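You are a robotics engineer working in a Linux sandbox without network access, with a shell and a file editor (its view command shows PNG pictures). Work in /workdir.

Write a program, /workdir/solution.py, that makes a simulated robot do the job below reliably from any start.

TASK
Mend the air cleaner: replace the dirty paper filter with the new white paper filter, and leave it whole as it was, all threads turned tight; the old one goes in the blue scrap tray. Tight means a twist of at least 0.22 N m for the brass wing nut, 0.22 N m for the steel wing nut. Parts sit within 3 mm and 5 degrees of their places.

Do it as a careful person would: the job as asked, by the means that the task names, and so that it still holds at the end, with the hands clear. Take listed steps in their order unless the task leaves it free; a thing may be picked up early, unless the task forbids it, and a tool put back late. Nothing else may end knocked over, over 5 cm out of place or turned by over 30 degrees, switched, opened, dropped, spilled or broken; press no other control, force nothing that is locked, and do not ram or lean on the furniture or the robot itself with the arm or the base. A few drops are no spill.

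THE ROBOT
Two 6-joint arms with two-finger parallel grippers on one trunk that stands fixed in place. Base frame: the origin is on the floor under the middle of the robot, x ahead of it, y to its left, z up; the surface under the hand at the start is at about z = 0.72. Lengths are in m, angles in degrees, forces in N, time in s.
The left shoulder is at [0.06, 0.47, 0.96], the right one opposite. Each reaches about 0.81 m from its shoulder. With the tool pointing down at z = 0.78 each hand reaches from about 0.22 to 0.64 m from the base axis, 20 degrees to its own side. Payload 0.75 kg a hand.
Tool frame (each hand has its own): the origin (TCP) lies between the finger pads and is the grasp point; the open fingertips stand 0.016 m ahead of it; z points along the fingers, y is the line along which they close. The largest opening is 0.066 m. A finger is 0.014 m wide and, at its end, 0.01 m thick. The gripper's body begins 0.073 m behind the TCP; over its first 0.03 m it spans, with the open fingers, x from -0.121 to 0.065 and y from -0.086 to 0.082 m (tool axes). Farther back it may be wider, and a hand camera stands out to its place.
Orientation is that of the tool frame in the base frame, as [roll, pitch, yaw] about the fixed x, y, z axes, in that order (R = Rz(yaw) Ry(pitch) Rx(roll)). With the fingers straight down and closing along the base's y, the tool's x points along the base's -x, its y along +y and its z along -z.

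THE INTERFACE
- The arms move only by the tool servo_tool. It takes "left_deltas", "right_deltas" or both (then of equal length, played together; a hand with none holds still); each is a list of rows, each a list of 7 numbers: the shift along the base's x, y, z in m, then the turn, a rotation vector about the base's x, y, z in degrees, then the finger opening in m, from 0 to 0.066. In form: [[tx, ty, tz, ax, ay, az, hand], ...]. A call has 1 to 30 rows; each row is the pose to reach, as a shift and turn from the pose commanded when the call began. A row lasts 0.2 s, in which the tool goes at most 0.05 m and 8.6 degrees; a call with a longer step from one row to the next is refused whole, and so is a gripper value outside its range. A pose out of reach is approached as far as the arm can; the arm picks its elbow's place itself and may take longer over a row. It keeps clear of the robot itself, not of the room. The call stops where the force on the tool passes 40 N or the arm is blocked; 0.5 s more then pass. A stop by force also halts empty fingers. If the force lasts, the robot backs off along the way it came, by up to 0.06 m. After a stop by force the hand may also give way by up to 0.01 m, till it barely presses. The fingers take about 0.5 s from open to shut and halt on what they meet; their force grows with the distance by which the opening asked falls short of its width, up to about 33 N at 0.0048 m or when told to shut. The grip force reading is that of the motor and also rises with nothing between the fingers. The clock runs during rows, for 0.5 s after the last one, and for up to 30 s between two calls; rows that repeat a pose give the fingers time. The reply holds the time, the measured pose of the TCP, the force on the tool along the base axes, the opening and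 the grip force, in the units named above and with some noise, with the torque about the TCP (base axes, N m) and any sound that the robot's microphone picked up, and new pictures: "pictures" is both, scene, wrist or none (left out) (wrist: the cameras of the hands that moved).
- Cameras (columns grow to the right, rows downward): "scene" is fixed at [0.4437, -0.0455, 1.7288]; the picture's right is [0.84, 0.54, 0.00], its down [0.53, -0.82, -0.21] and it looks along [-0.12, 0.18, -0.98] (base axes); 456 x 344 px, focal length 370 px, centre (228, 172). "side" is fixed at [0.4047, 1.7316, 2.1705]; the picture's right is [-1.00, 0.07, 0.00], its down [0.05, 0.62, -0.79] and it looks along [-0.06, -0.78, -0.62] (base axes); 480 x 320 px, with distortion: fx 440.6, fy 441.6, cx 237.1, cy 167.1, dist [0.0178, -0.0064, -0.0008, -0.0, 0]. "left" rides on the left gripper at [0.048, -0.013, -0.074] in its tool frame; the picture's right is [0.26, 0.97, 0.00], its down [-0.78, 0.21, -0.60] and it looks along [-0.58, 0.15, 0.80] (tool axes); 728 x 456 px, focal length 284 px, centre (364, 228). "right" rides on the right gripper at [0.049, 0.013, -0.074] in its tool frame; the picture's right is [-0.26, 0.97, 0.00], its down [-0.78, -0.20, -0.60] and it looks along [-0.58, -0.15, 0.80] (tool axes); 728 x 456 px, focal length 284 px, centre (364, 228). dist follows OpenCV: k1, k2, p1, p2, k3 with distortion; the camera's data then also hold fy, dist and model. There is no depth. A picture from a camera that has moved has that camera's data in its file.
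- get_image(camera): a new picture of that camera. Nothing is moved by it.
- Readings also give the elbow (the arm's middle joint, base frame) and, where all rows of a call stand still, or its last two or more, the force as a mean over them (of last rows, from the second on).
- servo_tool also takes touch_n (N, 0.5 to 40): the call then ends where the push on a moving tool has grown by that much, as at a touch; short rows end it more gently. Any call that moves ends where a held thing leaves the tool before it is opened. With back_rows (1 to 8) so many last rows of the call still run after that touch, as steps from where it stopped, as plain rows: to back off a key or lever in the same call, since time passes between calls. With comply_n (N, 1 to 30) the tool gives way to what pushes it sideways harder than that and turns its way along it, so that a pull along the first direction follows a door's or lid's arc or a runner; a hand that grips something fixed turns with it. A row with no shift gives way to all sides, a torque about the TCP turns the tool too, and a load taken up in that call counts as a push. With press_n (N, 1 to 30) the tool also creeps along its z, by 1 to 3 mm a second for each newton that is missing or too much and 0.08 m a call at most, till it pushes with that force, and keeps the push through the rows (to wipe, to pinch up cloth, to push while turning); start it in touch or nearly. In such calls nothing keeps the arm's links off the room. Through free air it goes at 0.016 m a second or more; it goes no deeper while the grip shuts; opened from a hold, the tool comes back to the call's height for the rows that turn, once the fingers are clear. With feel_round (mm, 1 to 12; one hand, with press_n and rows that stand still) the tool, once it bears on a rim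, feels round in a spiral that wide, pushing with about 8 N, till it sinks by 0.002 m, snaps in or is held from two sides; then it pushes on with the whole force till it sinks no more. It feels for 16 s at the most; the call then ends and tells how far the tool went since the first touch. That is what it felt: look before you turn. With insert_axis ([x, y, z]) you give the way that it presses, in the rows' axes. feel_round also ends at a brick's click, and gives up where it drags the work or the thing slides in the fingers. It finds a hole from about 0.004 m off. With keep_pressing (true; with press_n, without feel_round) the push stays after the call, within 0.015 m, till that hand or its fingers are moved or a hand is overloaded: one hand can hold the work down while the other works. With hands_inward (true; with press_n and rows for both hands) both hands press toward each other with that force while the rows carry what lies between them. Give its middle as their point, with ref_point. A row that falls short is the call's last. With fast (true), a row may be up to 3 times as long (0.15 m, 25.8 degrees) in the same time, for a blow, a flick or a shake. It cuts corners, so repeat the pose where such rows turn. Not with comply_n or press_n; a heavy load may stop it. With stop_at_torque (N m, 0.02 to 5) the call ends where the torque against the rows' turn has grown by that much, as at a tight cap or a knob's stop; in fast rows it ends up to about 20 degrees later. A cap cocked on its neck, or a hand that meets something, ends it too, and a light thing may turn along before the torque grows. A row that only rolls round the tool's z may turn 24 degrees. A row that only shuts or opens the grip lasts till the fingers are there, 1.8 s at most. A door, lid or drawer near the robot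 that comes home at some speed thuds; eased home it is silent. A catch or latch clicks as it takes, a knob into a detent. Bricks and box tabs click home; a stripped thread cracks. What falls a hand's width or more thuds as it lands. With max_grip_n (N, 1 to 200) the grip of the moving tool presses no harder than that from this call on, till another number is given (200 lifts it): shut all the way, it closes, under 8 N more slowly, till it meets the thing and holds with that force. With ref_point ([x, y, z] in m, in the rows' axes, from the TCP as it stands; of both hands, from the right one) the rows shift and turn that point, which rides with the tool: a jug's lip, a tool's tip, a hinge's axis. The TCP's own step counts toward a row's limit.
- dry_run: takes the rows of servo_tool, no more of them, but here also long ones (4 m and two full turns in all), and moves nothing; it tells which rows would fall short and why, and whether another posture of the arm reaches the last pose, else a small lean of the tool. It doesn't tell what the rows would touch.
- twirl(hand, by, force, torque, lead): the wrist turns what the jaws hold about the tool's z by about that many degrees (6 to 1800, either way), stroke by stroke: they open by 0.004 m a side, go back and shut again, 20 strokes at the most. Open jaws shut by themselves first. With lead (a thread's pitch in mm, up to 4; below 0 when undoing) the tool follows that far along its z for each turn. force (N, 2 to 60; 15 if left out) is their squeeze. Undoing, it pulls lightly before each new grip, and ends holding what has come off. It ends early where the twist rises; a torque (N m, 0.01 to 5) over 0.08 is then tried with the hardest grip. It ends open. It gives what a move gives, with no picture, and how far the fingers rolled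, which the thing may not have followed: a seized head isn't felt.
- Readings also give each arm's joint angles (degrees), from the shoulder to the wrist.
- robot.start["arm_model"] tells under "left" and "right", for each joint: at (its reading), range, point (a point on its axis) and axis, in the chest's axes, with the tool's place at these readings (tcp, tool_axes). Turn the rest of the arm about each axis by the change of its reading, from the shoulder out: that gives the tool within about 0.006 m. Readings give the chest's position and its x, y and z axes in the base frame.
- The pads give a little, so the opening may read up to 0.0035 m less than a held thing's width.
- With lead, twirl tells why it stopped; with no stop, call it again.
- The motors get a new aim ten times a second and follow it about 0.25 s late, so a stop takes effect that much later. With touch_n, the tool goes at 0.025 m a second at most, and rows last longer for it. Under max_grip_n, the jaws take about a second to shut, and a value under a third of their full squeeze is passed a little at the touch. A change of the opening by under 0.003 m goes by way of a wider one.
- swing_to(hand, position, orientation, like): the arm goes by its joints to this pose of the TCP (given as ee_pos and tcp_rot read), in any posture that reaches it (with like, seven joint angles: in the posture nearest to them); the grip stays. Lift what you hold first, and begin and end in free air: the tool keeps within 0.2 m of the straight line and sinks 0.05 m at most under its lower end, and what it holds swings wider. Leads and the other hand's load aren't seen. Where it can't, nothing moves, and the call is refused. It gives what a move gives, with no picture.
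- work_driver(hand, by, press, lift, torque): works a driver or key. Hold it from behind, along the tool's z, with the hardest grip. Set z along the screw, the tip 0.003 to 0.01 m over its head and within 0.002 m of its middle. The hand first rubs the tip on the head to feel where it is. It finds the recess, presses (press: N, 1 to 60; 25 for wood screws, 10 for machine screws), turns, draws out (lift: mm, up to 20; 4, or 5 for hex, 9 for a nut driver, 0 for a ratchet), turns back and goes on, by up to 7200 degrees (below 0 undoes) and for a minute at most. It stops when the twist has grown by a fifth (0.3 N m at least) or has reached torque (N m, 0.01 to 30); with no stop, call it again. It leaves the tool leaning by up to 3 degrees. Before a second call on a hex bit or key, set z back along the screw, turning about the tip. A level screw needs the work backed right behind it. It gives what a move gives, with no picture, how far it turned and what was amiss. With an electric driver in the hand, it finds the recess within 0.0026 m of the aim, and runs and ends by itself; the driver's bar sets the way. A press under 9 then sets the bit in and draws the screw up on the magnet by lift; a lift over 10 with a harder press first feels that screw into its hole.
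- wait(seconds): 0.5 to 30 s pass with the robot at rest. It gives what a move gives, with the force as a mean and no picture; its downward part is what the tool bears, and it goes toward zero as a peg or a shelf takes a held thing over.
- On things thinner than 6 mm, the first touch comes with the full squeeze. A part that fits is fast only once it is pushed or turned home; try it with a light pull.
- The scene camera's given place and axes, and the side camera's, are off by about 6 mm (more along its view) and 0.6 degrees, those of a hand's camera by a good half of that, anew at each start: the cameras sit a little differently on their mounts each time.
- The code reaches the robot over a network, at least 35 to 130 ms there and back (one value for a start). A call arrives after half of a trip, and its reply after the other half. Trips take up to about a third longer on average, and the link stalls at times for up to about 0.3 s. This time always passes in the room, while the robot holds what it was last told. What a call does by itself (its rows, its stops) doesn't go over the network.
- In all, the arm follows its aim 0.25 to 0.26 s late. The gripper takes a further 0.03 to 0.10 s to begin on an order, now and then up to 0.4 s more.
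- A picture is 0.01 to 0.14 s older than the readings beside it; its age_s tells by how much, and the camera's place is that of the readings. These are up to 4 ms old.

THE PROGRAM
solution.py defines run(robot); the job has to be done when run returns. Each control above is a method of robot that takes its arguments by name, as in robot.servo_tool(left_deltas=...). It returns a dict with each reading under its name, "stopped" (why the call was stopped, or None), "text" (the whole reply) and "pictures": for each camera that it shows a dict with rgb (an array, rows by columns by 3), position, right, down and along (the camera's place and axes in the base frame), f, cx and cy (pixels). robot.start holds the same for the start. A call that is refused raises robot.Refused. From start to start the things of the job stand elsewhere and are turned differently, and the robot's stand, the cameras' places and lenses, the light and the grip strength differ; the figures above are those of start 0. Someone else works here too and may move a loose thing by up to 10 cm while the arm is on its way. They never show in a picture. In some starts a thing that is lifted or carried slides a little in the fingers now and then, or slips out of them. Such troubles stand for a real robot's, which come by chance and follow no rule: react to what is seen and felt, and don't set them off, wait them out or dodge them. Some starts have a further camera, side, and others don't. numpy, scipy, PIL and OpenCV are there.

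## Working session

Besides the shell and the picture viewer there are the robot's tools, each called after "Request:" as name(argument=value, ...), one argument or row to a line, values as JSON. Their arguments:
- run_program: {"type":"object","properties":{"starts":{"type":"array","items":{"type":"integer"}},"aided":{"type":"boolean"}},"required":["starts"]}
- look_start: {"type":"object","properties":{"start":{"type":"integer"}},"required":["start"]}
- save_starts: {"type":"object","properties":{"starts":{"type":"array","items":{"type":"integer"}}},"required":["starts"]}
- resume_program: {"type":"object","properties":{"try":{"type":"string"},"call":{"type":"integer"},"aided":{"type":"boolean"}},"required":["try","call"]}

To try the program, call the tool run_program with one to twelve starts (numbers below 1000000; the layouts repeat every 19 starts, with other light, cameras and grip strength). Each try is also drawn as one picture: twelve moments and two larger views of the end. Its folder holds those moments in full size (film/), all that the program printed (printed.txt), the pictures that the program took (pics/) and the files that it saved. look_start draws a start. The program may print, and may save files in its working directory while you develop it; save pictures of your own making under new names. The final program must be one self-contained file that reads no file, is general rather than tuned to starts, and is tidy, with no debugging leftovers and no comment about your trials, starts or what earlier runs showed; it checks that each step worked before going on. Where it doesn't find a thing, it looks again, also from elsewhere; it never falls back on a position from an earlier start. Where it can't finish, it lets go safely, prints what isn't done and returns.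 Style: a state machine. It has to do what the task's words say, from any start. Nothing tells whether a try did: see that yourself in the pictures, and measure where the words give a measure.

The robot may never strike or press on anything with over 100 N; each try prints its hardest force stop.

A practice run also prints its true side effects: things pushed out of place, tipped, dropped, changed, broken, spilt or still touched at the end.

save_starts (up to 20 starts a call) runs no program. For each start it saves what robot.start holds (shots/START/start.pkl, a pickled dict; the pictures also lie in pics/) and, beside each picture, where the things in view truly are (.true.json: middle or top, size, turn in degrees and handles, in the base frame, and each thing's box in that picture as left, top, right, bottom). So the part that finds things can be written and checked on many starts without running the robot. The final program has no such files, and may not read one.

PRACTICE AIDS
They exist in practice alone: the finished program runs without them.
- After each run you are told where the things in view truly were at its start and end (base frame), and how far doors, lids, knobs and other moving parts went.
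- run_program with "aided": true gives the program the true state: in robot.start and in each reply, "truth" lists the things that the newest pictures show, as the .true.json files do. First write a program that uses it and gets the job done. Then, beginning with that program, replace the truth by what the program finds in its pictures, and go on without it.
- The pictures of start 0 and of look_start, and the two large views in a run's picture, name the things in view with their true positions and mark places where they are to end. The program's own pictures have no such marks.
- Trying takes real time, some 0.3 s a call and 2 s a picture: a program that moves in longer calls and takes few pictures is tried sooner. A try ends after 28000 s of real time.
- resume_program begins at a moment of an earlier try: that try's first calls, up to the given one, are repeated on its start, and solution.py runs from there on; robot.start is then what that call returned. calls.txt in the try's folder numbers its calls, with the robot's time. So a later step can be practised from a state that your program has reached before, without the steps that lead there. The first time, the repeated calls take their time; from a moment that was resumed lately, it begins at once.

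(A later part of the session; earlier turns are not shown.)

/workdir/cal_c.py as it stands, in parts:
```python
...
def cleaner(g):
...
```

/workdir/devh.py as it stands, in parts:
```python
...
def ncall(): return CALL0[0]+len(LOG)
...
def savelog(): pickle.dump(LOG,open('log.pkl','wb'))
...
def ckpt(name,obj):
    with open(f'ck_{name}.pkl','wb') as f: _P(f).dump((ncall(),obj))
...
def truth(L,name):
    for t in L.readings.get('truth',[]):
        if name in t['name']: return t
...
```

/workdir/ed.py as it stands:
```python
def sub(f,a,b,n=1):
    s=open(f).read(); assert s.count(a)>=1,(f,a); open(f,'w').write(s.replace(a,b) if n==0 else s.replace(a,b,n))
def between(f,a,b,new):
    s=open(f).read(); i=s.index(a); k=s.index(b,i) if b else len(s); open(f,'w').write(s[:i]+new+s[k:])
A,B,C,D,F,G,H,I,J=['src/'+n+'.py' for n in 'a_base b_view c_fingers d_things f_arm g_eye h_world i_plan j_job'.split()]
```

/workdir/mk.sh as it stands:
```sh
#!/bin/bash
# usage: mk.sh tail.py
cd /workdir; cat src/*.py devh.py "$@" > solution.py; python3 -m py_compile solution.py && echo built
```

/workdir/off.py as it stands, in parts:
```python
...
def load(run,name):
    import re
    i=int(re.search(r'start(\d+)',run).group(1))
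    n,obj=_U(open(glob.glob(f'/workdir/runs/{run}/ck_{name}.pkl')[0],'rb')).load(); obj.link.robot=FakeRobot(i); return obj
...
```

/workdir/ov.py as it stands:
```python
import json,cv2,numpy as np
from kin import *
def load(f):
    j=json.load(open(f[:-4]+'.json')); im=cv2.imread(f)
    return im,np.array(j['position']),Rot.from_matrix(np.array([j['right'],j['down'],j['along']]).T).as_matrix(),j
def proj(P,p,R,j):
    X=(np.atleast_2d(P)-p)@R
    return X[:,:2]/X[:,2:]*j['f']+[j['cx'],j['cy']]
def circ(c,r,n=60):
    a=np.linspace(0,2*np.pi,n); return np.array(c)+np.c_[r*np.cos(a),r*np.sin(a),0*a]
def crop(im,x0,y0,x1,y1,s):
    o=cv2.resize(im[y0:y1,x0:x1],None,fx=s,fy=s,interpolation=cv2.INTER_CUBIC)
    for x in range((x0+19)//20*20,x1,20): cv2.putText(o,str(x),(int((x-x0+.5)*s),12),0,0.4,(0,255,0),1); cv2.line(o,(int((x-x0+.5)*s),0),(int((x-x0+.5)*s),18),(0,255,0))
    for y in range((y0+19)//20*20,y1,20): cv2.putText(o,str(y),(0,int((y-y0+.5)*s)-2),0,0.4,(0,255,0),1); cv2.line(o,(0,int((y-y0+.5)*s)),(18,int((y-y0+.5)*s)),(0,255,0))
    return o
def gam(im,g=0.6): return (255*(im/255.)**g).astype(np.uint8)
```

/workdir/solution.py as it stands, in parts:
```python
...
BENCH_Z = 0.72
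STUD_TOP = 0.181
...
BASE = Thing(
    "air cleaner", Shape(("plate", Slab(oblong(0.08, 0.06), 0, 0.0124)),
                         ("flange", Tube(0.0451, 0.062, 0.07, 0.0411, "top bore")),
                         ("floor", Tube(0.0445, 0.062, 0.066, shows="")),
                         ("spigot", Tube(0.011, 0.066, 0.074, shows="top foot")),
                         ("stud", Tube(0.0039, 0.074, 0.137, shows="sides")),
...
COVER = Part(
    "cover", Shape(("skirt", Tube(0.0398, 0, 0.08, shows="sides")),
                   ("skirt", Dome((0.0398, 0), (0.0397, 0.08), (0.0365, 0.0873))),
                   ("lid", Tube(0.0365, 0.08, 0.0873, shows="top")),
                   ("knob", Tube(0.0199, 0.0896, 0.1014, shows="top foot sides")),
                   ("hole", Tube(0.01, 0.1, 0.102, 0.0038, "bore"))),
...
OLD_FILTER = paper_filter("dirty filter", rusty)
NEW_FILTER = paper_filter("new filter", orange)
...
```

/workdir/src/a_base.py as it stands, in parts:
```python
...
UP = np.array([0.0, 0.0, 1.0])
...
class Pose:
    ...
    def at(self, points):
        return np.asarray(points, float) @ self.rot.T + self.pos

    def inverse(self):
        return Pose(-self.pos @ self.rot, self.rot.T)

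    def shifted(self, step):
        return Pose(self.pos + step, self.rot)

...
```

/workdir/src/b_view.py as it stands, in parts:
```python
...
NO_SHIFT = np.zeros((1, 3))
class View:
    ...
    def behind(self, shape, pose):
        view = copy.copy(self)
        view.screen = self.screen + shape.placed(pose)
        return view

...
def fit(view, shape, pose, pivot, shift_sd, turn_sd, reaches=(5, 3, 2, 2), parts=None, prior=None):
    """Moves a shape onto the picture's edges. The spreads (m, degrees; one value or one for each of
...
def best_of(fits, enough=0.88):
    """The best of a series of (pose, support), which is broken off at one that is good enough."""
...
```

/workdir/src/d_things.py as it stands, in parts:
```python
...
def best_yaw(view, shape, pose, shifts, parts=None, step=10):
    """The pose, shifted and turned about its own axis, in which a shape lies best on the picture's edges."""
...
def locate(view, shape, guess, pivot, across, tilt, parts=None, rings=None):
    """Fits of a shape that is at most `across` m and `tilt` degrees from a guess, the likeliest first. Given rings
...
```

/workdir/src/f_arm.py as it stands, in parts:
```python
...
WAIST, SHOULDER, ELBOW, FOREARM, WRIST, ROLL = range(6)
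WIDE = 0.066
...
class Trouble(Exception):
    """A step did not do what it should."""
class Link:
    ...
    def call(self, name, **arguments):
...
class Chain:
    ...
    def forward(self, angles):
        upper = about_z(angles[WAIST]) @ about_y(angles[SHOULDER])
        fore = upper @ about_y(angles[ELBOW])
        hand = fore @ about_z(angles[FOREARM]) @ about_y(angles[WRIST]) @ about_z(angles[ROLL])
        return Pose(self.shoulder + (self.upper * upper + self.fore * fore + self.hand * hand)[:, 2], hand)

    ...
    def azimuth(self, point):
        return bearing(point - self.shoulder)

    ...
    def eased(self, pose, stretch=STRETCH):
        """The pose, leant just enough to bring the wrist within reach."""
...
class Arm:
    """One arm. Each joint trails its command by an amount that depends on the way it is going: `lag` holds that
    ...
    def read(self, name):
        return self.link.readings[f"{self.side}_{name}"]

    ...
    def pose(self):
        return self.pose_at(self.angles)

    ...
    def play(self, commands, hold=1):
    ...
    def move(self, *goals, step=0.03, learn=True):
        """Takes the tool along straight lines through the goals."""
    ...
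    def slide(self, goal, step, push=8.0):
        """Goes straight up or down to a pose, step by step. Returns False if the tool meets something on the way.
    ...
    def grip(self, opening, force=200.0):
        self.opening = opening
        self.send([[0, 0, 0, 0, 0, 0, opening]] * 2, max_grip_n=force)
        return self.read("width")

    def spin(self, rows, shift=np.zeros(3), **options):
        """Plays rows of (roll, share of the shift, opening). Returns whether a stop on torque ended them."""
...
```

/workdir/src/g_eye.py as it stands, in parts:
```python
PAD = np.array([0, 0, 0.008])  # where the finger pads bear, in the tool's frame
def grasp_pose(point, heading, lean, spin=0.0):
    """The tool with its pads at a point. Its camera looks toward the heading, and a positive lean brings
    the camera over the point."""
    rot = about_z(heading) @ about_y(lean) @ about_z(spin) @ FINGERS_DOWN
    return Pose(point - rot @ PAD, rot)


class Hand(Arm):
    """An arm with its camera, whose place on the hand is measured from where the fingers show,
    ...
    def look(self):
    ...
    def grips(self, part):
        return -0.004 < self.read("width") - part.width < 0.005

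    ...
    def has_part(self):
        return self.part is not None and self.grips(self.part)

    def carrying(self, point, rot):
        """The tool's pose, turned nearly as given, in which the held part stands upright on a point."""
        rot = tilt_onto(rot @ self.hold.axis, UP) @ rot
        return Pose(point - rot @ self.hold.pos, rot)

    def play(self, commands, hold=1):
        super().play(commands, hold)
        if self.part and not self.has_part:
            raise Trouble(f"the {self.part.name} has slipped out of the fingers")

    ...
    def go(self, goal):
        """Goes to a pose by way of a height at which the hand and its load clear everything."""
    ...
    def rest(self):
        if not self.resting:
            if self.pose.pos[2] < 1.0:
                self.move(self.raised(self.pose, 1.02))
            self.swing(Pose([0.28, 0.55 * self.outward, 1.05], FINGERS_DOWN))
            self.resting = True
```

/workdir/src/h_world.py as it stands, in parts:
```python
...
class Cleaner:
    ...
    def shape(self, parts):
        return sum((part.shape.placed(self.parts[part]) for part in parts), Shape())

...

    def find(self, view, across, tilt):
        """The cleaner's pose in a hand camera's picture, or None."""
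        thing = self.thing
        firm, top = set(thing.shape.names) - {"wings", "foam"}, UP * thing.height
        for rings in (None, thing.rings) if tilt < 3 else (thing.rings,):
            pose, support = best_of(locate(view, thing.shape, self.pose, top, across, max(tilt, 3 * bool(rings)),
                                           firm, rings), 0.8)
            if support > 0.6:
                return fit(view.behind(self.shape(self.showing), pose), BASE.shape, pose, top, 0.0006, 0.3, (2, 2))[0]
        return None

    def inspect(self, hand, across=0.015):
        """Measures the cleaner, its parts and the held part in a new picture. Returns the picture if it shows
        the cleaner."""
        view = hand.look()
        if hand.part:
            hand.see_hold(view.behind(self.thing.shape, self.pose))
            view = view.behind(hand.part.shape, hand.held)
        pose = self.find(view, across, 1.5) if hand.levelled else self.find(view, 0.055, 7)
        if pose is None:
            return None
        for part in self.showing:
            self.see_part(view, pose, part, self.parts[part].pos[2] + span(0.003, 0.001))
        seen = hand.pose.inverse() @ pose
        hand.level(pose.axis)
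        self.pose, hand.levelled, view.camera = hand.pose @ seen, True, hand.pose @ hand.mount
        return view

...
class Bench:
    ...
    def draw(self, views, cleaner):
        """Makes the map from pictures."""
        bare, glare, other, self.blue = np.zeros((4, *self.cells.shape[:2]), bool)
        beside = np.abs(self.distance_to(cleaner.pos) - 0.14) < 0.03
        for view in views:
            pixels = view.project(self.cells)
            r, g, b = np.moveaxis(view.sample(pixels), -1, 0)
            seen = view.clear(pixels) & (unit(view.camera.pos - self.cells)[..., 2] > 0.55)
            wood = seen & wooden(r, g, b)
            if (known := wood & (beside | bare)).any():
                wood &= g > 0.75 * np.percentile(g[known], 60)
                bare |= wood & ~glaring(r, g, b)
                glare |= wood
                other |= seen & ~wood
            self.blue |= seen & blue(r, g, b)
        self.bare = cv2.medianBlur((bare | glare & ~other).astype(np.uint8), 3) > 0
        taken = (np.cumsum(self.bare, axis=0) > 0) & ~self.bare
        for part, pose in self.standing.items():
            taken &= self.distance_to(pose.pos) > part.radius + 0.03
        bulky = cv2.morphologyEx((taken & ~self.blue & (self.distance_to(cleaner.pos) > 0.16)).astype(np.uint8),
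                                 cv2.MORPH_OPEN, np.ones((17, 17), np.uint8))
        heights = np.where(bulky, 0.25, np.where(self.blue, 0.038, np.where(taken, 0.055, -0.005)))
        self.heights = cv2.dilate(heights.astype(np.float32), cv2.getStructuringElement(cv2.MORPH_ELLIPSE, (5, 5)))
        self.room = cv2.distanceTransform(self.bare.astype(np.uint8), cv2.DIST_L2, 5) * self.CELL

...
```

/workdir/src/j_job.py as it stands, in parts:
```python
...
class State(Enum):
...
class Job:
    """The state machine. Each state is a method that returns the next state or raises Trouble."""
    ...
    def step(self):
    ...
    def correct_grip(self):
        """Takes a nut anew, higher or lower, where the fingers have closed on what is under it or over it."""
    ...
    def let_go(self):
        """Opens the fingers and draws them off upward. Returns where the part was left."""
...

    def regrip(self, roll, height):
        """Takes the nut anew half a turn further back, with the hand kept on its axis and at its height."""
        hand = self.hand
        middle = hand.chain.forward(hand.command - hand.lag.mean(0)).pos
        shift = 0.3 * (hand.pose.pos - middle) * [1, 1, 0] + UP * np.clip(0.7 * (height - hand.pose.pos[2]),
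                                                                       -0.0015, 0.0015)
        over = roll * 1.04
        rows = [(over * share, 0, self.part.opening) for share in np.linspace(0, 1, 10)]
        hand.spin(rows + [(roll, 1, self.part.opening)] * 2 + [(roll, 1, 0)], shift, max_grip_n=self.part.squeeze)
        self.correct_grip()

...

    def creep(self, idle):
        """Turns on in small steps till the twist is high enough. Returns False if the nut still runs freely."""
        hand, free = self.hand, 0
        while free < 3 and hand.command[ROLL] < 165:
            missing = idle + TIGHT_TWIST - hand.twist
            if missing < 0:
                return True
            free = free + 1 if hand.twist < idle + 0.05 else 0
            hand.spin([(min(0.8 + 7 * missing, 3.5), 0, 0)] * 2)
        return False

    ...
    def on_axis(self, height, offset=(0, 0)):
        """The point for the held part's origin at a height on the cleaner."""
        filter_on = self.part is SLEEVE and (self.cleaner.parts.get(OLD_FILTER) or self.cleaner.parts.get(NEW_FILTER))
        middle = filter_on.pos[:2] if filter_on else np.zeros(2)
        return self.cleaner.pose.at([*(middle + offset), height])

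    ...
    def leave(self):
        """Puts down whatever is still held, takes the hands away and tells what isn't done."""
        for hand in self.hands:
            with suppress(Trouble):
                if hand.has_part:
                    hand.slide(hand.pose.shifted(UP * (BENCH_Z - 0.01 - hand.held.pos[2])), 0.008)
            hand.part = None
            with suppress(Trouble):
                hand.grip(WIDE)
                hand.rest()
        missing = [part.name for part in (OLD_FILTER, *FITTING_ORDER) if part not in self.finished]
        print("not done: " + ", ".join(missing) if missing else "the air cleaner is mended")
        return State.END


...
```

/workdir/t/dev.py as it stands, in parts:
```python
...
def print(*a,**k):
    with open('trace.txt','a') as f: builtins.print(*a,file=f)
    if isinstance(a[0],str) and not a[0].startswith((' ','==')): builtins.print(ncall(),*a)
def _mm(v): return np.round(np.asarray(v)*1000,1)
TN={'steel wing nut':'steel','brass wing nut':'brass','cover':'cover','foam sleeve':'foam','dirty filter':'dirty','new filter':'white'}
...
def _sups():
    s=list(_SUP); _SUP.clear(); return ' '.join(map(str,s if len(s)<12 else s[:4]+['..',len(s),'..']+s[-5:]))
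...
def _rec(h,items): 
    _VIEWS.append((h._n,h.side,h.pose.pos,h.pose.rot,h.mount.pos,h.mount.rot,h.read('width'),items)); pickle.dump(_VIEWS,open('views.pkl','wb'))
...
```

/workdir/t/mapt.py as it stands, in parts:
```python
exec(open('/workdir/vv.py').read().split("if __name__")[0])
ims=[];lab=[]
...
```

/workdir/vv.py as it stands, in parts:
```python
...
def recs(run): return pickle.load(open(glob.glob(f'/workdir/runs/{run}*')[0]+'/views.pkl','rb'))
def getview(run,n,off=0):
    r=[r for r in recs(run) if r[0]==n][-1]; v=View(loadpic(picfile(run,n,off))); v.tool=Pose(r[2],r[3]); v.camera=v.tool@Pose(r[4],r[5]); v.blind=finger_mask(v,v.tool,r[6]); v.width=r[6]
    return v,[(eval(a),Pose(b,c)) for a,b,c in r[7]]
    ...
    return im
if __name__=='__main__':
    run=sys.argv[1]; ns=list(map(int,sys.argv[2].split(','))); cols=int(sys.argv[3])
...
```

View /workdir/tmp/a.png

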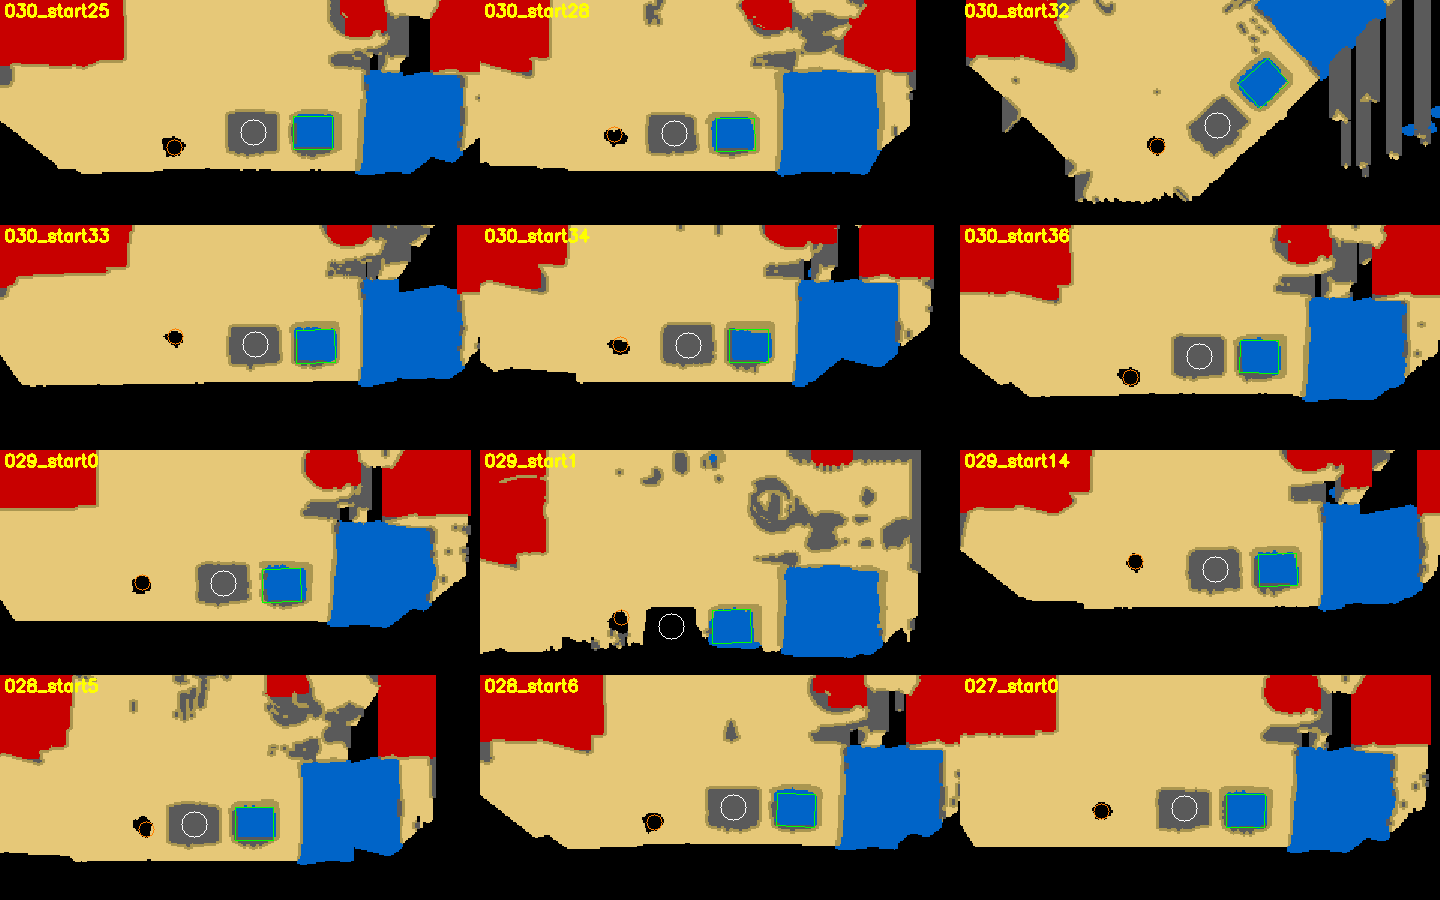

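```bash
cd /workdir; python3 - <<'E'
from ed import *
sub(H,'''        self.bare = cv2.medianBlur((bare | glare & ~other).astype(np.uint8), 3) > 0
''','''        patches = cv2.connectedComponents(cv2.medianBlur((bare | glare & ~other).astype(np.uint8), 3))[1]
        self.bare = patches == np.argmax(np.bincount(patches.ravel(), minlength=2)[1:]) + 1
''')
# holding
sub(G,'''        return self.part is not None and self.grips(self.part)
''','''        """Whether the fingers still hold their part; a nut that has slid down is held by its wings."""
        return self.part is not None and (self.grips(self.part) or self.part.pitch and 0.0018 < self.read("width") < 0.0042)
''')
sub(G,'''        if self.part and not self.has_part:
''','''        if self.part and self.opening == 0 and not self.has_part:
''')
# nuts
between(J,'''    def regrip(self, roll, height):''','''    def creep(self, idle):''','''    def regrip(self, roll, rise):
        """Takes the nut, which has risen so far from its seat, anew half a turn further back. The hand is kept
        on its axis, and takes it the deeper the more room there is under it."""
        hand, nut = self.hand, self.part
        height = self.cleaner.pose.pos[2] + nut.seat + nut.pad + 0.7 * np.clip(rise, 0, nut.travel)
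        middle = hand.chain.forward(hand.command - hand.lag.mean(0)).pos
        shift = 0.3 * (hand.pose.pos - middle) * [1, 1, 0]
        shift[2] = np.clip(0.5 * (height - hand.pose.at(PAD)[2]), -0.0015, 0.0015)
        rows = [(1.04 * roll * share, 0, nut.opening) for share in np.linspace(0, 1, 10)]
        hand.spin(rows + [(roll, 1, nut.opening)] * 2 + [(roll, 1, 0)], shift, max_grip_n=nut.squeeze)
        self.correct_grip()

    def turn_to(self, roll, pace, torque):
        """Turns the held nut till the last joint is at an angle. Returns whether a stop on torque ended that."""
        change = roll - self.hand.command[ROLL]
        shares = np.linspace(0, 1, int(abs(change) / pace) + 2)[1:]
        return self.hand.spin([(change * share, 0, 0) for share in shares], stop_at_torque=torque)

    def unscrew(self):
        """Turns a nut off its thread, the first half turn slowly."""
        hand, nut = self.hand, self.part
        rises = np.arange(min(self.height - nut.seat, nut.travel), nut.travel + 1.4 * nut.pitch, nut.pitch / 2)
        for stroke, rise in enumerate(rises):
            if stroke:
                self.regrip(180, rise)
            if self.turn_to(0 if rise == rises[-1] else -90, *((8, 0.9) if stroke < 2 else (22, 0.25))):
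                raise Trouble(f"the {nut.name} jams")
        hand.hold = hand.pose.inverse() @ self.cleaner.pose @ Pose(UP * (nut.seat + nut.travel))
        hand.hold.pos[:2] = 0
        return State.LIFT_OFF

    def tighten(self):
        """Runs the held nut down its thread and turns it tight."""
        hand, nut = self.hand, self.part
        rise, friction = min(self.height - nut.seat, nut.travel), []
        for _ in range(int(2 * nut.travel / nut.pitch) + 8):
            stopped = self.turn_to(90, 9, 0.1)
            idle = float(np.clip(np.median(friction or [0.1]), 0.03, 0.2))
            if (stopped or hand.twist > idle + 0.12) and self.creep(idle):
                break
            friction.append(hand.twist)
            if hand.command[ROLL] > 70:
                rise -= nut.pitch / 2
                self.regrip(-180, rise)
        else:
            raise Trouble(f"the {nut.name} does not come tight")
        hand.grip(nut.opening)
        self.let_go()
        return State.CHECK

''')
E
grep -h "turn " runs/030_start{25,28,33}/trace.txt | awk '{print $1,$3,$5,$7,$9}' | awk '$3<-80' | awk '{printf "%s:%s(%s) ",$1,$4,$5} END{print ""}' | fold -w 200
```

```text
35:-0.05(0.0135) 37:-0.03(0.0135) 39:-0.04(0.0135) 41:-0.05(0.0135) 43:-0.04(0.0135) 45:-0.05(0.0134) 47:-0.01(0.0129) 49:-0.07(0.0128) 51:-0.07(0.0128) 53:-0.06(0.0128) 55:-0.08(0.0128) 57:-0.06(0.01
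29) 59:-0.00(0.0128) 61:0.00(0.0128) 63:-0.02(0.0128) 65:-0.01(0.0129) 67:0.03(0.0129) 215:-0.10(0.0148) 217:-0.03(0.0147) 219:-0.07(0.0147) 221:-0.05(0.0147) 223:-0.07(0.0147) 225:-0.07(0.0147) 227:-
0.07(0.0147) 229:-0.05(0.0147) 231:-0.05(0.0147) 233:-0.05(0.0147) 235:-0.00(0.0147) 237:-0.06(0.0147) 239:-0.00(0.0147) 241:-0.05(0.0147) 243:-0.00(0.0147) 28:-0.10(0.0138) 30:-0.07(0.0138) 32:-0.06(
0.0138) 34:0.01(0.0137) 36:-0.05(0.0137) 38:-0.01(0.0136) 40:0.01(0.0131) 42:0.01(0.0131) 44:-0.07(0.0131) 46:-0.05(0.0131) 48:-0.05(0.0131) 50:-0.03(0.0131) 52:-0.03(0.013) 54:-0.03(0.0131) 56:-0.04(
0.0131) 58:-0.02(0.013) 60:-0.01(0.013) 220:-0.05(0.0151) 222:-0.11(0.0146) 224:-0.06(0.0146) 226:-0.05(0.0146) 228:-0.12(0.0146) 230:-0.05(0.0146) 232:-0.10(0.0146) 234:-0.07(0.0146) 236:-0.08(0.0146
) 238:-0.08(0.0146) 240:-0.04(0.0146) 242:-0.07(0.0146) 244:-0.03(0.0146) 246:0.00(0.0146) 248:-0.03(0.0146) 250:-0.10(0.0146) 31:-0.06(0.0136) 33:-0.03(0.0135) 35:-0.04(0.0136) 37:-0.03(0.0136) 39:-0
.04(0.0135) 41:-0.04(0.0129) 43:-0.10(0.0129) 45:-0.05(0.0129) 47:-0.05(0.0129) 49:-0.01(0.0129) 51:-0.04(0.0129) 53:-0.05(0.0127) 55:0.05(0.0128) 57:0.02(0.0128) 59:-0.03(0.0128) 61:-0.00(0.0128) 63:
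0.00(0.0127) 204:-0.21(0.0147) 206:-0.07(0.0146) 208:-0.02(0.0146) 210:-0.06(0.0146) 212:-0.06(0.0146) 214:-0.04(0.0146) 216:-0.11(0.0146) 218:-0.04(0.0146) 220:-0.05(0.0146) 222:-0.04(0.0146) 224:-0.
04(0.0146) 226:-0.07(0.0146) 228:0.00(0.0146) 230:0.02(0.0146) 232:-0.01(0.0146) 
```

```bash
cd /workdir; python3 - <<'E'
from ed import *
between(J,'''        """Turns a nut off its thread, the first''','''        hand.hold = hand.pose.inverse() @ self.cleaner.pose @ Pose(UP * (nut.seat''','''        """Turns a nut off its thread, slowly at first and wherever it runs stiffly."""
        hand, nut = self.hand, self.part
        rises = np.arange(min(self.height - nut.seat, nut.travel), nut.travel + 1.6 * nut.pitch, nut.pitch / 2)
        for stroke, rise in enumerate(rises):
            if stroke:
                self.regrip(180, rise)
            end = 0 if rise == rises[-1] else -90
            if (stroke < 2 or self.turn_to(end, 22, 0.25)) and self.turn_to(end, 8, 0.8):
                raise Trouble(f"the {nut.name} jams")
''')
between(H,'''    def find(self, view, across, tilt):''','''    def inspect(self''','''    def find(self, view, across, tilt, least):
        """The cleaner's pose in a hand camera's picture, or None if it has less than the least support."""
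        thing = self.thing
        firm, top = set(thing.shape.names) - {"wings", "foam"}, UP * thing.height
        for rings in (None, thing.rings) if tilt < 3 else (thing.rings,):
            pose, support = best_of(locate(view, thing.shape, self.pose, top, across, max(tilt, 3 * bool(rings)),
                                           firm, rings), 0.8)
            if support > least:
                view = view.behind(self.shape(self.showing), pose)
                kept, turned = (fit(view, BASE.shape, start, top, 0.0006, (0.3, 0.3, 1), (2, 2))
                                for start in (pose, best_yaw(view, BASE.shape, pose, NO_SHIFT, ["plate"], 3)))
                return turned[0] if turned[1] > kept[1] + 0.1 else kept[0]
        return None

''')
sub(H,'''        pose = self.find(view, across, 1.5) if hand.levelled else self.find(view, 0.055, 7)
''','''        pose = self.find(view, *((across, 1.5) if hand.levelled else (0.055, 7)), 0.8 if hand.part is COVER else 0.6)
''')
sub(J,'''            with suppress(Trouble):
                if hand.has_part:
                    hand.slide(hand.pose.shifted(UP * (BENCH_Z - 0.01 - hand.held.pos[2])), 0.008)
            hand.part = None
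            with suppress(Trouble):
                hand.grip(WIDE)
                hand.rest()
''','''            with suppress(Trouble):
                if not (hand.has_part and hand.slide(hand.pose.shifted(UP * (BENCH_Z - 0.02 - hand.held.pos[2])), 0.008)):
                    hand.part = None
                    hand.grip(WIDE)
                    hand.rest()
''')
E
cat > t/yawt.py <<'E'
exec(open('/workdir/vv.py').read().split("if __name__")[0])
import time
run='030_start36'; job=load(run,'110_SET_DOWN')
for r in recs(run):
    if not 100<r[0]<300 or r[7][0][0]!='BASE': continue
    v,it=getview(run,r[0]); c=job.cleaner; c.pose=it[0][1]; on=[(t,p) for t,p in it[1:] if np.linalg.norm(p.pos[2]-c.pose.pos[2]-t.seat)<0.01 and np.linalg.norm((p.pos-c.pose.pos)[:2])<0.01]
    held=[(t,p) for t,p in it[1:] if t not in dict(on)]
    c.parts={t:c.pose.inverse()@p for t,p in on}
    for t,p in held: v=v.behind(t.shape,p)
    t0=time.time(); P=c.find(v,0.015,1.5,0.6); builtins.print(r[0],round(c.pose.yaw),P and round(P.yaw),_sups(),round(time.time()-t0,1))
E
python3 t/yawt.py
```

```text
Traceback (most recent call last):
  File "/workdir/t/yawt.py", line 10, in <module>
    t0=time.time(); P=c.find(v,0.015,1.5,0.6); builtins.print(r[0],round(c.pose.yaw),P and round(P.yaw),_sups(),round(time.time()-t0,1))
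                                               ^^^^^^^^
NameError: name 'builtins' is not defined. Did you forget to import 'builtins'?
```

```bash
cd /workdir; sed -i 's/builtins.print/print/; s/,_sups()//' t/yawt.py; python3 t/yawt.py
```

```text
106 -94 -122 2.4
128 -95 -122 1.0
130 -96 -122 1.5
132 -97 -97 1.9
140 -96 -96 2.2
178 -96 -122 0.9
180 -97 -123 1.6
182 -96 -123 2.2
193 -98 -123 3.2
195 -98 -123 3.2
204 -98 -123 2.8
244 -99 -99 1.2
246 -99 -122 1.9
248 -100 -122 2.5
293 -100 -122 2.3
```

```bash
cd /workdir; cat > t/drop.py <<'E'
import random
DROP=[False]; RNG=random.Random()
_hp=Hand.play
def _play(self,commands,hold=1):
    commands=list(commands)
    if DROP[0] and len(commands)>6:
        DROP[0]=False; k=RNG.randint(0,len(commands)-4); part=self.part
        if k: _hp(self,commands[:k],0)
        print(f'DROP {part.name} row {k}/{len(commands)} at {_mm(self.held.pos)} rel {_mm(self.held.pos-_JOB[0].cleaner.pose.pos)}')
        self.opening=part.opening; Arm.play(self,commands[k:k+2],0); self.meant=self.angles
        raise Trouble('dropped')
    _hp(self,commands,hold)
Hand.play=_play
def ttruth(job,part):
    return truth(job.link,TN[part.name]+('' if part is not COVER else ''))
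def run(robot):
    job=Job(robot); RNG.seed(str(robot.start['left_ee_pos']))
    job.step(); S=[]
    while job.state not in (State.END,State.LEAVE):
        if job.state in (State.SET_DOWN,State.PUT_ON):
            part,hand=job.part,job.hand; print(f'== {ncall()} DROPPING {part.name}')
            ckpt(f'{ncall()}_{job.state.name}',job)
            DROP[0]=True; rot=grasp_pose(np.zeros(3),job.plan.leave.heading,job.plan.lean).rot
            spot=job.plan.leave.spot
            with suppress(Trouble): hand.go(hand.chain.eased(hand.carrying(spot+UP*0.055 if spot is not None else job.on_axis(STUD_TOP+0.025),rot)))
            DROP[0]=False
            job.failed=job.state; job.state=State.RECOVER; job.surveyed=False; ckpt(f'{ncall()}_RECOVER',job)
            hand.part=None; hand.rest()
            job.link.call('get_image',camera='scene'); n=ncall(); t=ttruth(job,part); print(f'FELL {part.name} scene {n}',t and {k:t[k] for k in ('centre','yaw','tilt')},t and _mm(np.array(t['centre'])-job.cleaner.pose.pos))
            if not t:
                if part in (NEW_FILTER,): break
                job.bench.standing[part]=Pose([0.1,0,0.72])
            else:
                c=np.array(t['centre']); h=min(job.hands,key=lambda h:np.linalg.norm(c-h.chain.shoulder))
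                with suppress(Trouble):
                    for lean,z in ((0,0.24),):
                        h.go(h.chain.eased(grasp_pose(np.array([*c[:2],0.72+z]),h.chain.azimuth(c),lean))); h.look(); _rec(h,[]); S.append((part.name,n,ncall(),t))
                        if np.linalg.norm((c-job.cleaner.pose.pos)[:2])>0.15:
                            h.move(h.chain.eased(grasp_pose(np.array([*c[:2],0.72+0.14]),h.chain.azimuth(c),lean))); h.look(); _rec(h,[]); S.append((part.name,n,ncall(),t))
                pickle.dump(S,open('fell.pkl','wb')); savelog()
                job.bench.standing[part]=Pose([*c[:2],0.72])
                if np.linalg.norm((c-job.cleaner.pose.pos)[:2])<0.04 and c[2]>0.78: print('ON CLEANER'); break
            if part is NEW_FILTER: break
            if part is OLD_FILTER: job.finished.add(part)
            job.state=State.CHOOSE; job.surveyed=True
        else: job.step()
    savelog()
E
sed -i "s/_wrap(Job,'turn_to'.*/_wrap(Job,'turn_to',lambda j,r,n,a,k: print(f\" {ncall()} turn {r} roll {j.hand.angles[5]:.1f} tw {j.hand.twist:.2f} w {j.hand.read('width')} at {_mm(j.hand.pose.pos-j.cleaner.pose.pos)} F {j.hand.read('contact_force')}\"))/" t/dev.py; tail -5 t/dev.py | head -3; grep -n "^def run" -A5 src/j_job.py; ./mk.sh t/dev.py t/drop.py
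```

```text
def find_tray(*a):
    r=_ft(*a); print(f' {ncall()} tray',_mm(a[1].pos),r and _mm(r.pos)); return r
def resume(robot,run,name,stop=None):
476:def run(robot):
477-    job = Job(robot)
478-    while job.state is not State.END:
479-        job.step()
built
```

Request:
run_program(
  starts=[38,39,40,42,43,44,47,53],
  aided=true,
)

```text
start 38: the program ran to its end; ended at 249 s after 107 calls; force stops 0; side effects: none; picture: runs/031_start38/film.png
truly, at the start (base frame, m): white paper filter middle [0.397, 0.321, 0.75], turned -51.0 degrees; air cleaner cover middle [0.405, 0.05, 0.837], turned -90.0 degrees; steel wing nut middle [0.405, 0.05, 0.897], turned -90.0 degrees; scrap top [0.4, -0.15, 0.724], turned -90.0 degrees; blue scrap tray middle [0.4, -0.15, 0.735], turned -90.0 degrees; air cleaner base middle [0.405, 0.05, 0.81], turned -90.0 degrees
truly, at the end (base frame, m): white paper filter middle [0.397, 0.321, 0.75], turned -51.0 degrees; air cleaner cover middle [0.416, 0.061, 0.856], turned -52.0 degrees; steel wing nut middle [0.402, 0.141, 0.729], turned -2.0 degrees; scrap top [0.4, -0.15, 0.724], turned -90.0 degrees; air cleaner base middle [0.405, 0.05, 0.81], turned -90.0 degrees; blue scrap tray middle [0.4, -0.15, 0.735], turned -90.0 degrees; microfibre cloth middle [0.44, -0.471, 0.723]
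61 DROP steel wing nut row 11/24 at [404.  140.8 924.7] rel [ -3.   92.4 207.1]
65 FELL steel wing nut scene 65 {'centre': [0.402, 0.141, 0.729], 'yaw': -2.0, 'tilt': 0} [-5.  92.7 11.4]
102 DROP cover row 2/13 at [431.9  55.9 926.3] rel [ 26.7   6.  207.7]
105 FELL cover scene 105 {'centre': [0.416, 0.061, 0.856], 'yaw': -52.0, 'tilt': 27} [ 10.8  11.1 137.4]
107 ON CLEANER

start 39: the program ran to its end; ended at 648 s after 344 calls; force stops 0; side effects: ac dirty was dropped, not set down; picture: runs/031_start39/film.png
truly, at the start (base frame, m): white paper filter middle [0.279, 0.331, 0.75], turned -74.0 degrees; air cleaner cover middle [0.255, 0.15, 0.837], turned -90.0 degrees; steel wing nut middle [0.255, 0.15, 0.897], turned -90.0 degrees; scrap top [0.25, -0.05, 0.724], turned -90.0 degrees; blue scrap tray middle [0.25, -0.05, 0.735], turned -90.0 degrees; air cleaner base middle [0.255, 0.15, 0.81], turned -90.0 degrees; torch middle [0.495, -0.18, 0.742], turned -90.0 degrees
truly, at the end (base frame, m): white paper filter middle [0.279, 0.331, 0.75], turned -74.0 degrees; yellow foam sleeve middle [0.416, -0.049, 0.749], turned -160.0 degrees; air cleaner cover middle [0.412, 0.244, 0.771], turned -63.0 degrees; steel wing nut middle [0.37, 0.126, 0.729], turned 123.0 degrees; dirty paper filter middle [0.284, 0.031, 0.756], turned 103.0 degrees; scrap top [0.25, -0.06, 0.724], turned -93.0 degrees; microfibre cloth middle [0.29, -0.371, 0.723]; tape measure middle [0.56, -0.59, 0.753], turned -80.0 degrees; air cleaner base middle [0.255, 0.15, 0.81], turned -90.0 degrees; nut driver middle [0.54, -0.4, 0.735], turned -92.0 degrees
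63 DROP steel wing nut row 5/12 at [371.  135.7 925.1] rel [111.1 -23.3 204.5]
67 FELL steel wing nut scene 67 {'centre': [0.37, 0.126, 0.729], 'yaw': 123.0, 'tilt': 0} [110.1 -33.    8.4]
104 DROP cover row 7/13 at [413.8 250.4 926.8] rel [155.5  92.6 207.6]
108 FELL cover scene 108 {'centre': [0.412, 0.244, 0.771], 'yaw': -63.0, 'tilt': 0} [153.7  86.2  51.8]
147 DROP foam sleeve row 9/14 at [402.1  10.2 917.3] rel [ 144.3 -147.1  199.3]
151 FELL foam sleeve scene 151 {'centre': [0.416, -0.049, 0.749], 'yaw': -160.0, 'tilt': 90} [ 158.1 -206.3   31. ]
210 DROP brass wing nut row 3/15 at [313.7 146.  925.7] rel [ 53.7 -13.4 205.5]
214 FELL brass wing nut scene 214 {'centre': [0.311, 0.136, 0.743], 'yaw': 104.0, 'tilt': 0} [ 51.  -23.4  22.7]
250 DROP dirty filter row 2/23 at [260.3 147.  932.6] rel [  2.1 -10.3 214.5]
254 FELL dirty filter scene 254 {'centre': [0.284, 0.031, 0.756], 'yaw': 103.0, 'tilt': 128} [  25.8 -126.3   37.9]
259 PICK_UP: the new filter is not where it was
274 SURVEY: the foam sleeve is not to be seen
288 SURVEY: the foam sleeve is not to be seen
302 SURVEY: the foam sleeve is not to be seen
316 SURVEY: the foam sleeve is not to be seen
330 SURVEY: the foam sleeve is not to be seen
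344 SURVEY: the foam sleeve is not to be seen

start 40: the program ran to its end; ended at 312 s after 175 calls; force stops 0; side effects: none; picture: runs/031_start40/film.png
truly, at the start (base frame, m): white paper filter middle [0.438, 0.137, 0.75], turned 160.0 degrees; air cleaner cover middle [0.305, 0.1, 0.837], turned -90.0 degrees; steel wing nut middle [0.305, 0.1, 0.897], turned -90.0 degrees; scrap top [0.3, -0.1, 0.724], turned -90.0 degrees; blue scrap tray middle [0.3, -0.1, 0.735], turned -90.0 degrees; air cleaner base middle [0.305, 0.1, 0.81], turned -90.0 degrees; torch middle [0.545, -0.23, 0.742], turned -90.0 degrees
truly, at the end (base frame, m): white paper filter middle [0.438, 0.137, 0.75], turned 160.0 degrees; yellow foam sleeve middle [0.305, 0.097, 0.812], turned -90.0 degrees; brass wing nut middle [0.305, 0.1, 0.855], turned -90.0 degrees; air cleaner cover middle [0.501, -0.059, 0.76], turned -139.0 degrees; steel wing nut middle [0.313, 0.254, 0.729], turned -144.0 degrees; dirty paper filter middle [0.305, 0.1, 0.816], turned -90.0 degrees; scrap top [0.3, -0.1, 0.724], turned -90.0 degrees; air cleaner base middle [0.305, 0.1, 0.81], turned -90.0 degrees; blue scrap tray middle [0.3, -0.1, 0.735], turned -90.0 degrees; microfibre cloth middle [0.34, -0.421, 0.723]
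68 DROP steel wing nut row 19/23 at [310.2 248.4 878.9] rel [  9.  155.5 156.6]
72 FELL steel wing nut scene 72 {'centre': [0.313, 0.254, 0.729], 'yaw': -144.0, 'tilt': 0} [ 11.9 161.1   6.6]
112 DROP cover row 6/13 at [428.5  17.5 923. ] rel [123.6 -78.9 197.2]
115 FELL cover scene 115 {'centre': [0.501, -0.059, 0.76], 'yaw': -139.0, 'tilt': 90} [ 196.1 -155.4   34.2]
169 DROP foam sleeve row 0/15 at [303.3  99.6 920.2] rel [ -2.    2.6 195.2]
173 FELL foam sleeve scene 173 {'centre': [0.305, 0.097, 0.812], 'yaw': -90.0, 'tilt': 0} [-0.3  0.1 87. ]
175 ON CLEANER

start 42: the program ran to its end; ended at 288 s after 154 calls; force stops 0; side effects: none; picture: runs/031_start42/film.png
truly, at the start (base frame, m): white paper filter middle [0.35, 0.269, 0.75], turned -111.0 degrees; air cleaner cover middle [0.355, 0.05, 0.837], turned -90.0 degrees; steel wing nut middle [0.355, 0.05, 0.897], turned -90.0 degrees; scrap top [0.35, -0.15, 0.724], turned -90.0 degrees; air cleaner base middle [0.355, 0.05, 0.81], turned -90.0 degrees; blue scrap tray middle [0.35, -0.15, 0.735], turned -90.0 degrees
truly, at the end (base frame, m): white paper filter middle [0.35, 0.269, 0.75], turned -111.0 degrees; yellow foam sleeve middle [0.357, 0.049, 0.812], turned -89.0 degrees; brass wing nut middle [0.355, 0.05, 0.855], turned -90.0 degrees; air cleaner cover middle [0.45, 0.218, 0.76], turned -31.0 degrees; steel wing nut middle [0.442, 0.079, 0.729], turned 151.0 degrees; dirty paper filter middle [0.355, 0.05, 0.816], turned -90.0 degrees; scrap top [0.35, -0.15, 0.724], turned -90.0 degrees; air cleaner base middle [0.355, 0.049, 0.81], turned -90.0 degrees; blue scrap tray middle [0.35, -0.15, 0.735], turned -90.0 degrees; microfibre cloth middle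 [0.39, -0.471, 0.723]
63 DROP steel wing nut row 10/19 at [443.3  83.4 926.3] rel [ 85.3  29.4 206.7]
67 FELL steel wing nut scene 67 {'centre': [0.442, 0.079, 0.729], 'yaw': 151.0, 'tilt': 0} [84.  25.   9.5]
102 DROP cover row 5/14 at [424.2 143.4 923.9] rel [ 65.8  88.4 204.8]
105 FELL cover scene 105 {'centre': [0.45, 0.218, 0.76], 'yaw': -31.0, 'tilt': 90} [ 91.7 163.   41. ]
148 DROP foam sleeve row 0/12 at [358.2  53.3 914.7] rel [ -0.3  -1.8 195.9]
152 FELL foam sleeve scene 152 {'centre': [0.357, 0.049, 0.812], 'yaw': -89.0, 'tilt': 0} [-1.5 -6.1 93.2]
154 ON CLEANER

start 43: the program ran to its end; ended at 570 s after 308 calls; force stops 0; side effects: ac dirty was dropped, not set down; picture: runs/031_start43/film.png
truly, at the start (base frame, m): white paper filter middle [0.347, 0.319, 0.75], turned 40.0 degrees; air cleaner cover middle [0.355, 0.15, 0.837], turned -90.0 degrees; steel wing nut middle [0.355, 0.15, 0.897], turned -90.0 degrees; scrap top [0.35, -0.05, 0.724], turned -90.0 degrees; blue scrap tray middle [0.35, -0.05, 0.735], turned -90.0 degrees; air cleaner base middle [0.355, 0.15, 0.81], turned -90.0 degrees
truly, at the end (base frame, m): white paper filter middle [0.36, 0.321, 0.75], turned 32.0 degrees; yellow foam sleeve middle [0.536, 0.024, 0.749], turned 68.0 degrees; brass wing nut middle [0.41, 0.253, 0.729], turned -168.0 degrees; air cleaner cover middle [0.504, 0.236, 0.771], turned -70.0 degrees; steel wing nut middle [0.411, 0.149, 0.743], turned 121.0 degrees; dirty paper filter middle [0.489, 0.034, 0.745], turned -20.0 degrees; scrap top [0.349, -0.057, 0.724], turned -90.0 degrees; air cleaner base middle [0.356, 0.15, 0.81], turned -90.0 degrees; microfibre cloth middle [0.391, -0.371, 0.723];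 blue scrap tray middle [0.349, -0.057, 0.735], turned -90.0 degrees
67 DROP steel wing nut row 3/12 at [408.4 146.4 923.5] rel [ 52.6   0.3 204.8]
71 FELL steel wing nut scene 71 {'centre': [0.41, 0.149, 0.743], 'yaw': 121.0, 'tilt': 0} [54.2  3.  24.4]
114 DROP cover row 9/13 at [506.1 234.4 875.3] rel [152.2  86.6 155.7]
118 FELL cover scene 118 {'centre': [0.504, 0.236, 0.771], 'yaw': -70.0, 'tilt': 0} [150.1  88.2  51.4]
167 DROP foam sleeve row 40/54 at [503.1  44.8 925.9] rel [ 149.8 -103.5  206.9]
171 FELL foam sleeve scene 171 {'centre': [0.522, 0.023, 0.749], 'yaw': 45.0, 'tilt': 90} [ 168.8 -125.4   30. ]
230 DROP brass wing nut row 12/27 at [411.4 250.3 926.6] rel [ 54.9 104.2 208. ]
234 FELL brass wing nut scene 234 {'centre': [0.41, 0.253, 0.729], 'yaw': -168.0, 'tilt': 0} [ 53.5 106.9  10.3]
273 DROP dirty filter row 23/53 at [367.8  30.1 939.9] rel [  13.6 -117.7  221.1]
277 FELL dirty filter scene 277 {'centre': [0.489, 0.034, 0.745], 'yaw': -20.0, 'tilt': 96} [ 134.8 -113.9   26.2]
300 DROP new filter row 2/12 at [357.6 318.3 815.5] rel [  3.4 170.4  96.7]
304 FELL new filter scene 304 {'centre': [0.36, 0.321, 0.75], 'yaw': 32.0, 'tilt': 0} [  5.8 173.1  31.2]

start 44: the program ran to its end; ended at 271 s after 119 calls; force stops 0; side effects: none; picture: runs/031_start44/film.png
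truly, at the start (base frame, m): white paper filter middle [0.361, 0.213, 0.75], turned -24.0 degrees; air cleaner cover middle [0.405, -0.05, 0.837], turned -90.0 degrees; steel wing nut middle [0.405, -0.05, 0.897], turned -90.0 degrees; scrap top [0.4, -0.25, 0.724], turned -90.0 degrees; blue scrap tray middle [0.4, -0.25, 0.735], turned -90.0 degrees; air cleaner base middle [0.405, -0.05, 0.81], turned -90.0 degrees; torch middle [0.645, -0.38, 0.742], turned -90.0 degrees
truly, at the end (base frame, m): white paper filter middle [0.361, 0.213, 0.75], turned -24.0 degrees; air cleaner cover middle [0.413, -0.064, 0.856], turned -118.0 degrees; steel wing nut middle [0.531, -0.136, 0.729], turned -44.0 degrees; scrap top [0.4, -0.25, 0.724], turned -90.0 degrees; air cleaner base middle [0.406, -0.05, 0.81], turned -90.0 degrees; blue scrap tray middle [0.4, -0.25, 0.735], turned -90.0 degrees
63 DROP steel wing nut row 15/21 at [ 535.  -140.5  924.4] rel [125.6 -87.5 204.1]
67 FELL steel wing nut scene 67 {'centre': [0.531, -0.136, 0.729], 'yaw': -44.0, 'tilt': 0} [121.6 -83.    8.7]
114 DROP cover row 2/16 at [424.7 -75.8 926.1] rel [ 16.4 -21.2 207.4]
117 FELL cover scene 117 {'centre': [0.413, -0.064, 0.856], 'yaw': -118.0, 'tilt': 26} [  4.7  -9.4 137.3]
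119 ON CLEANER

start 47: the program ran to its end; ended at 186 s after 73 calls; force stops 0; side effects: none; picture: runs/031_start47/film.png
truly, at the start (base frame, m): white paper filter middle [0.396, 0.347, 0.75], turned 94.0 degrees; air cleaner cover middle [0.405, 0.15, 0.837], turned -90.0 degrees; steel wing nut middle [0.405, 0.15, 0.897], turned -90.0 degrees; scrap top [0.4, -0.05, 0.724], turned -90.0 degrees; blue scrap tray middle [0.4, -0.05, 0.735], turned -90.0 degrees; air cleaner base middle [0.405, 0.15, 0.81], turned -90.0 degrees; torch middle [0.645, -0.18, 0.742], turned -90.0 degrees
truly, at the end (base frame, m): white paper filter middle [0.396, 0.347, 0.75], turned 94.0 degrees; air cleaner cover middle [0.406, 0.15, 0.837], turned -90.0 degrees; steel wing nut middle [0.405, 0.15, 0.903], turned 113.0 degrees; scrap top [0.4, -0.05, 0.724], turned -90.0 degrees; air cleaner base middle [0.405, 0.15, 0.81], turned -90.0 degrees; blue scrap tray middle [0.4, -0.05, 0.735], turned -90.0 degrees; microfibre cloth middle [0.441, -0.371, 0.723]
67 DROP steel wing nut row 0/13 at [406.2 148.2 911.6] rel [ -0.5  -0.3 192.1]
71 FELL steel wing nut scene 71 {'centre': [0.405, 0.15, 0.903], 'yaw': 113.0, 'tilt': 0} [ -1.7   1.4 183.5]
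73 ON CLEANER

start 53: the program ran to its end; ended at 551 s after 304 calls; force stops 0; side effects: ac dirty was dropped, not set down; picture: runs/031_start53/film.png
truly, at the start (base frame, m): white paper filter middle [0.438, 0.326, 0.75], turned 83.0 degrees; air cleaner cover middle [0.455, 0.1, 0.837], turned -90.0 degrees; steel wing nut middle [0.455, 0.1, 0.897], turned -90.0 degrees; scrap top [0.45, -0.1, 0.724], turned -90.0 degrees; blue scrap tray middle [0.45, -0.1, 0.735], turned -90.0 degrees; air cleaner base middle [0.455, 0.1, 0.81], turned -90.0 degrees
truly, at the end (base frame, m): white paper filter middle [0.438, 0.326, 0.75], turned 83.0 degrees; yellow foam sleeve middle [0.547, 0.13, 0.742], turned -62.0 degrees; brass wing nut middle [0.507, 0.2, 0.729], turned 131.0 degrees; air cleaner cover middle [0.866, 0.029, 0.76], turned -128.0 degrees; steel wing nut middle [0.492, 0.141, 0.743], turned 113.0 degrees; dirty paper filter middle [0.454, 0.098, 0.874], turned -95.0 degrees; scrap top [0.45, -0.1, 0.724], turned -90.0 degrees; air cleaner base middle [0.455, 0.1, 0.81], turned -90.0 degrees; blue scrap tray middle [0.45, -0.1, 0.735], turned -90.0 degrees; microfibre cloth middle [0.491, -0.421, 0.723]
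72 DROP steel wing nut row 3/13 at [493.  139.5 929.3] rel [ 35.2  41.  210.6]
76 FELL steel wing nut scene 76 {'centre': [0.492, 0.141, 0.743], 'yaw': 113.0, 'tilt': 0} [34.3 42.5 24.3]
98 LIFT_OFF: the left arm stopped: stopped in row 2 (left hand): the held thing left the tool; the commanded pose is now the measured one
144 DROP cover row 10/15 at [618.5 187.1 900.5] rel [164.9  88.5 182.3]
148 FELL cover scene 148 {'centre': [0.866, 0.029, 0.76], 'yaw': -128.0, 'tilt': 90} [412.4 -69.6  41.8]
195 DROP foam sleeve row 2/13 at [476.4 108.4 926.3] rel [ 23.5  10.2 209.5]
199 FELL foam sleeve scene 199 {'centre': [0.547, 0.13, 0.742], 'yaw': -62.0, 'tilt': 180} [94.1 31.8 25.2]
255 DROP brass wing nut row 5/13 at [508.3 198.7 926.2] rel [ 50.8  99.9 207.5]
259 FELL brass wing nut scene 259 {'centre': [0.507, 0.2, 0.729], 'yaw': 131.0, 'tilt': 0} [ 49.5 101.2  10.3]
298 DROP dirty filter row 2/52 at [454.   93.6 923.6] rel [  4.6  -1.5 208.1]
302 FELL dirty filter scene 302 {'centre': [0.454, 0.098, 0.874], 'yaw': -95.0, 'tilt': 10} [  4.6   2.9 158.4]
304 ON CLEANER
```

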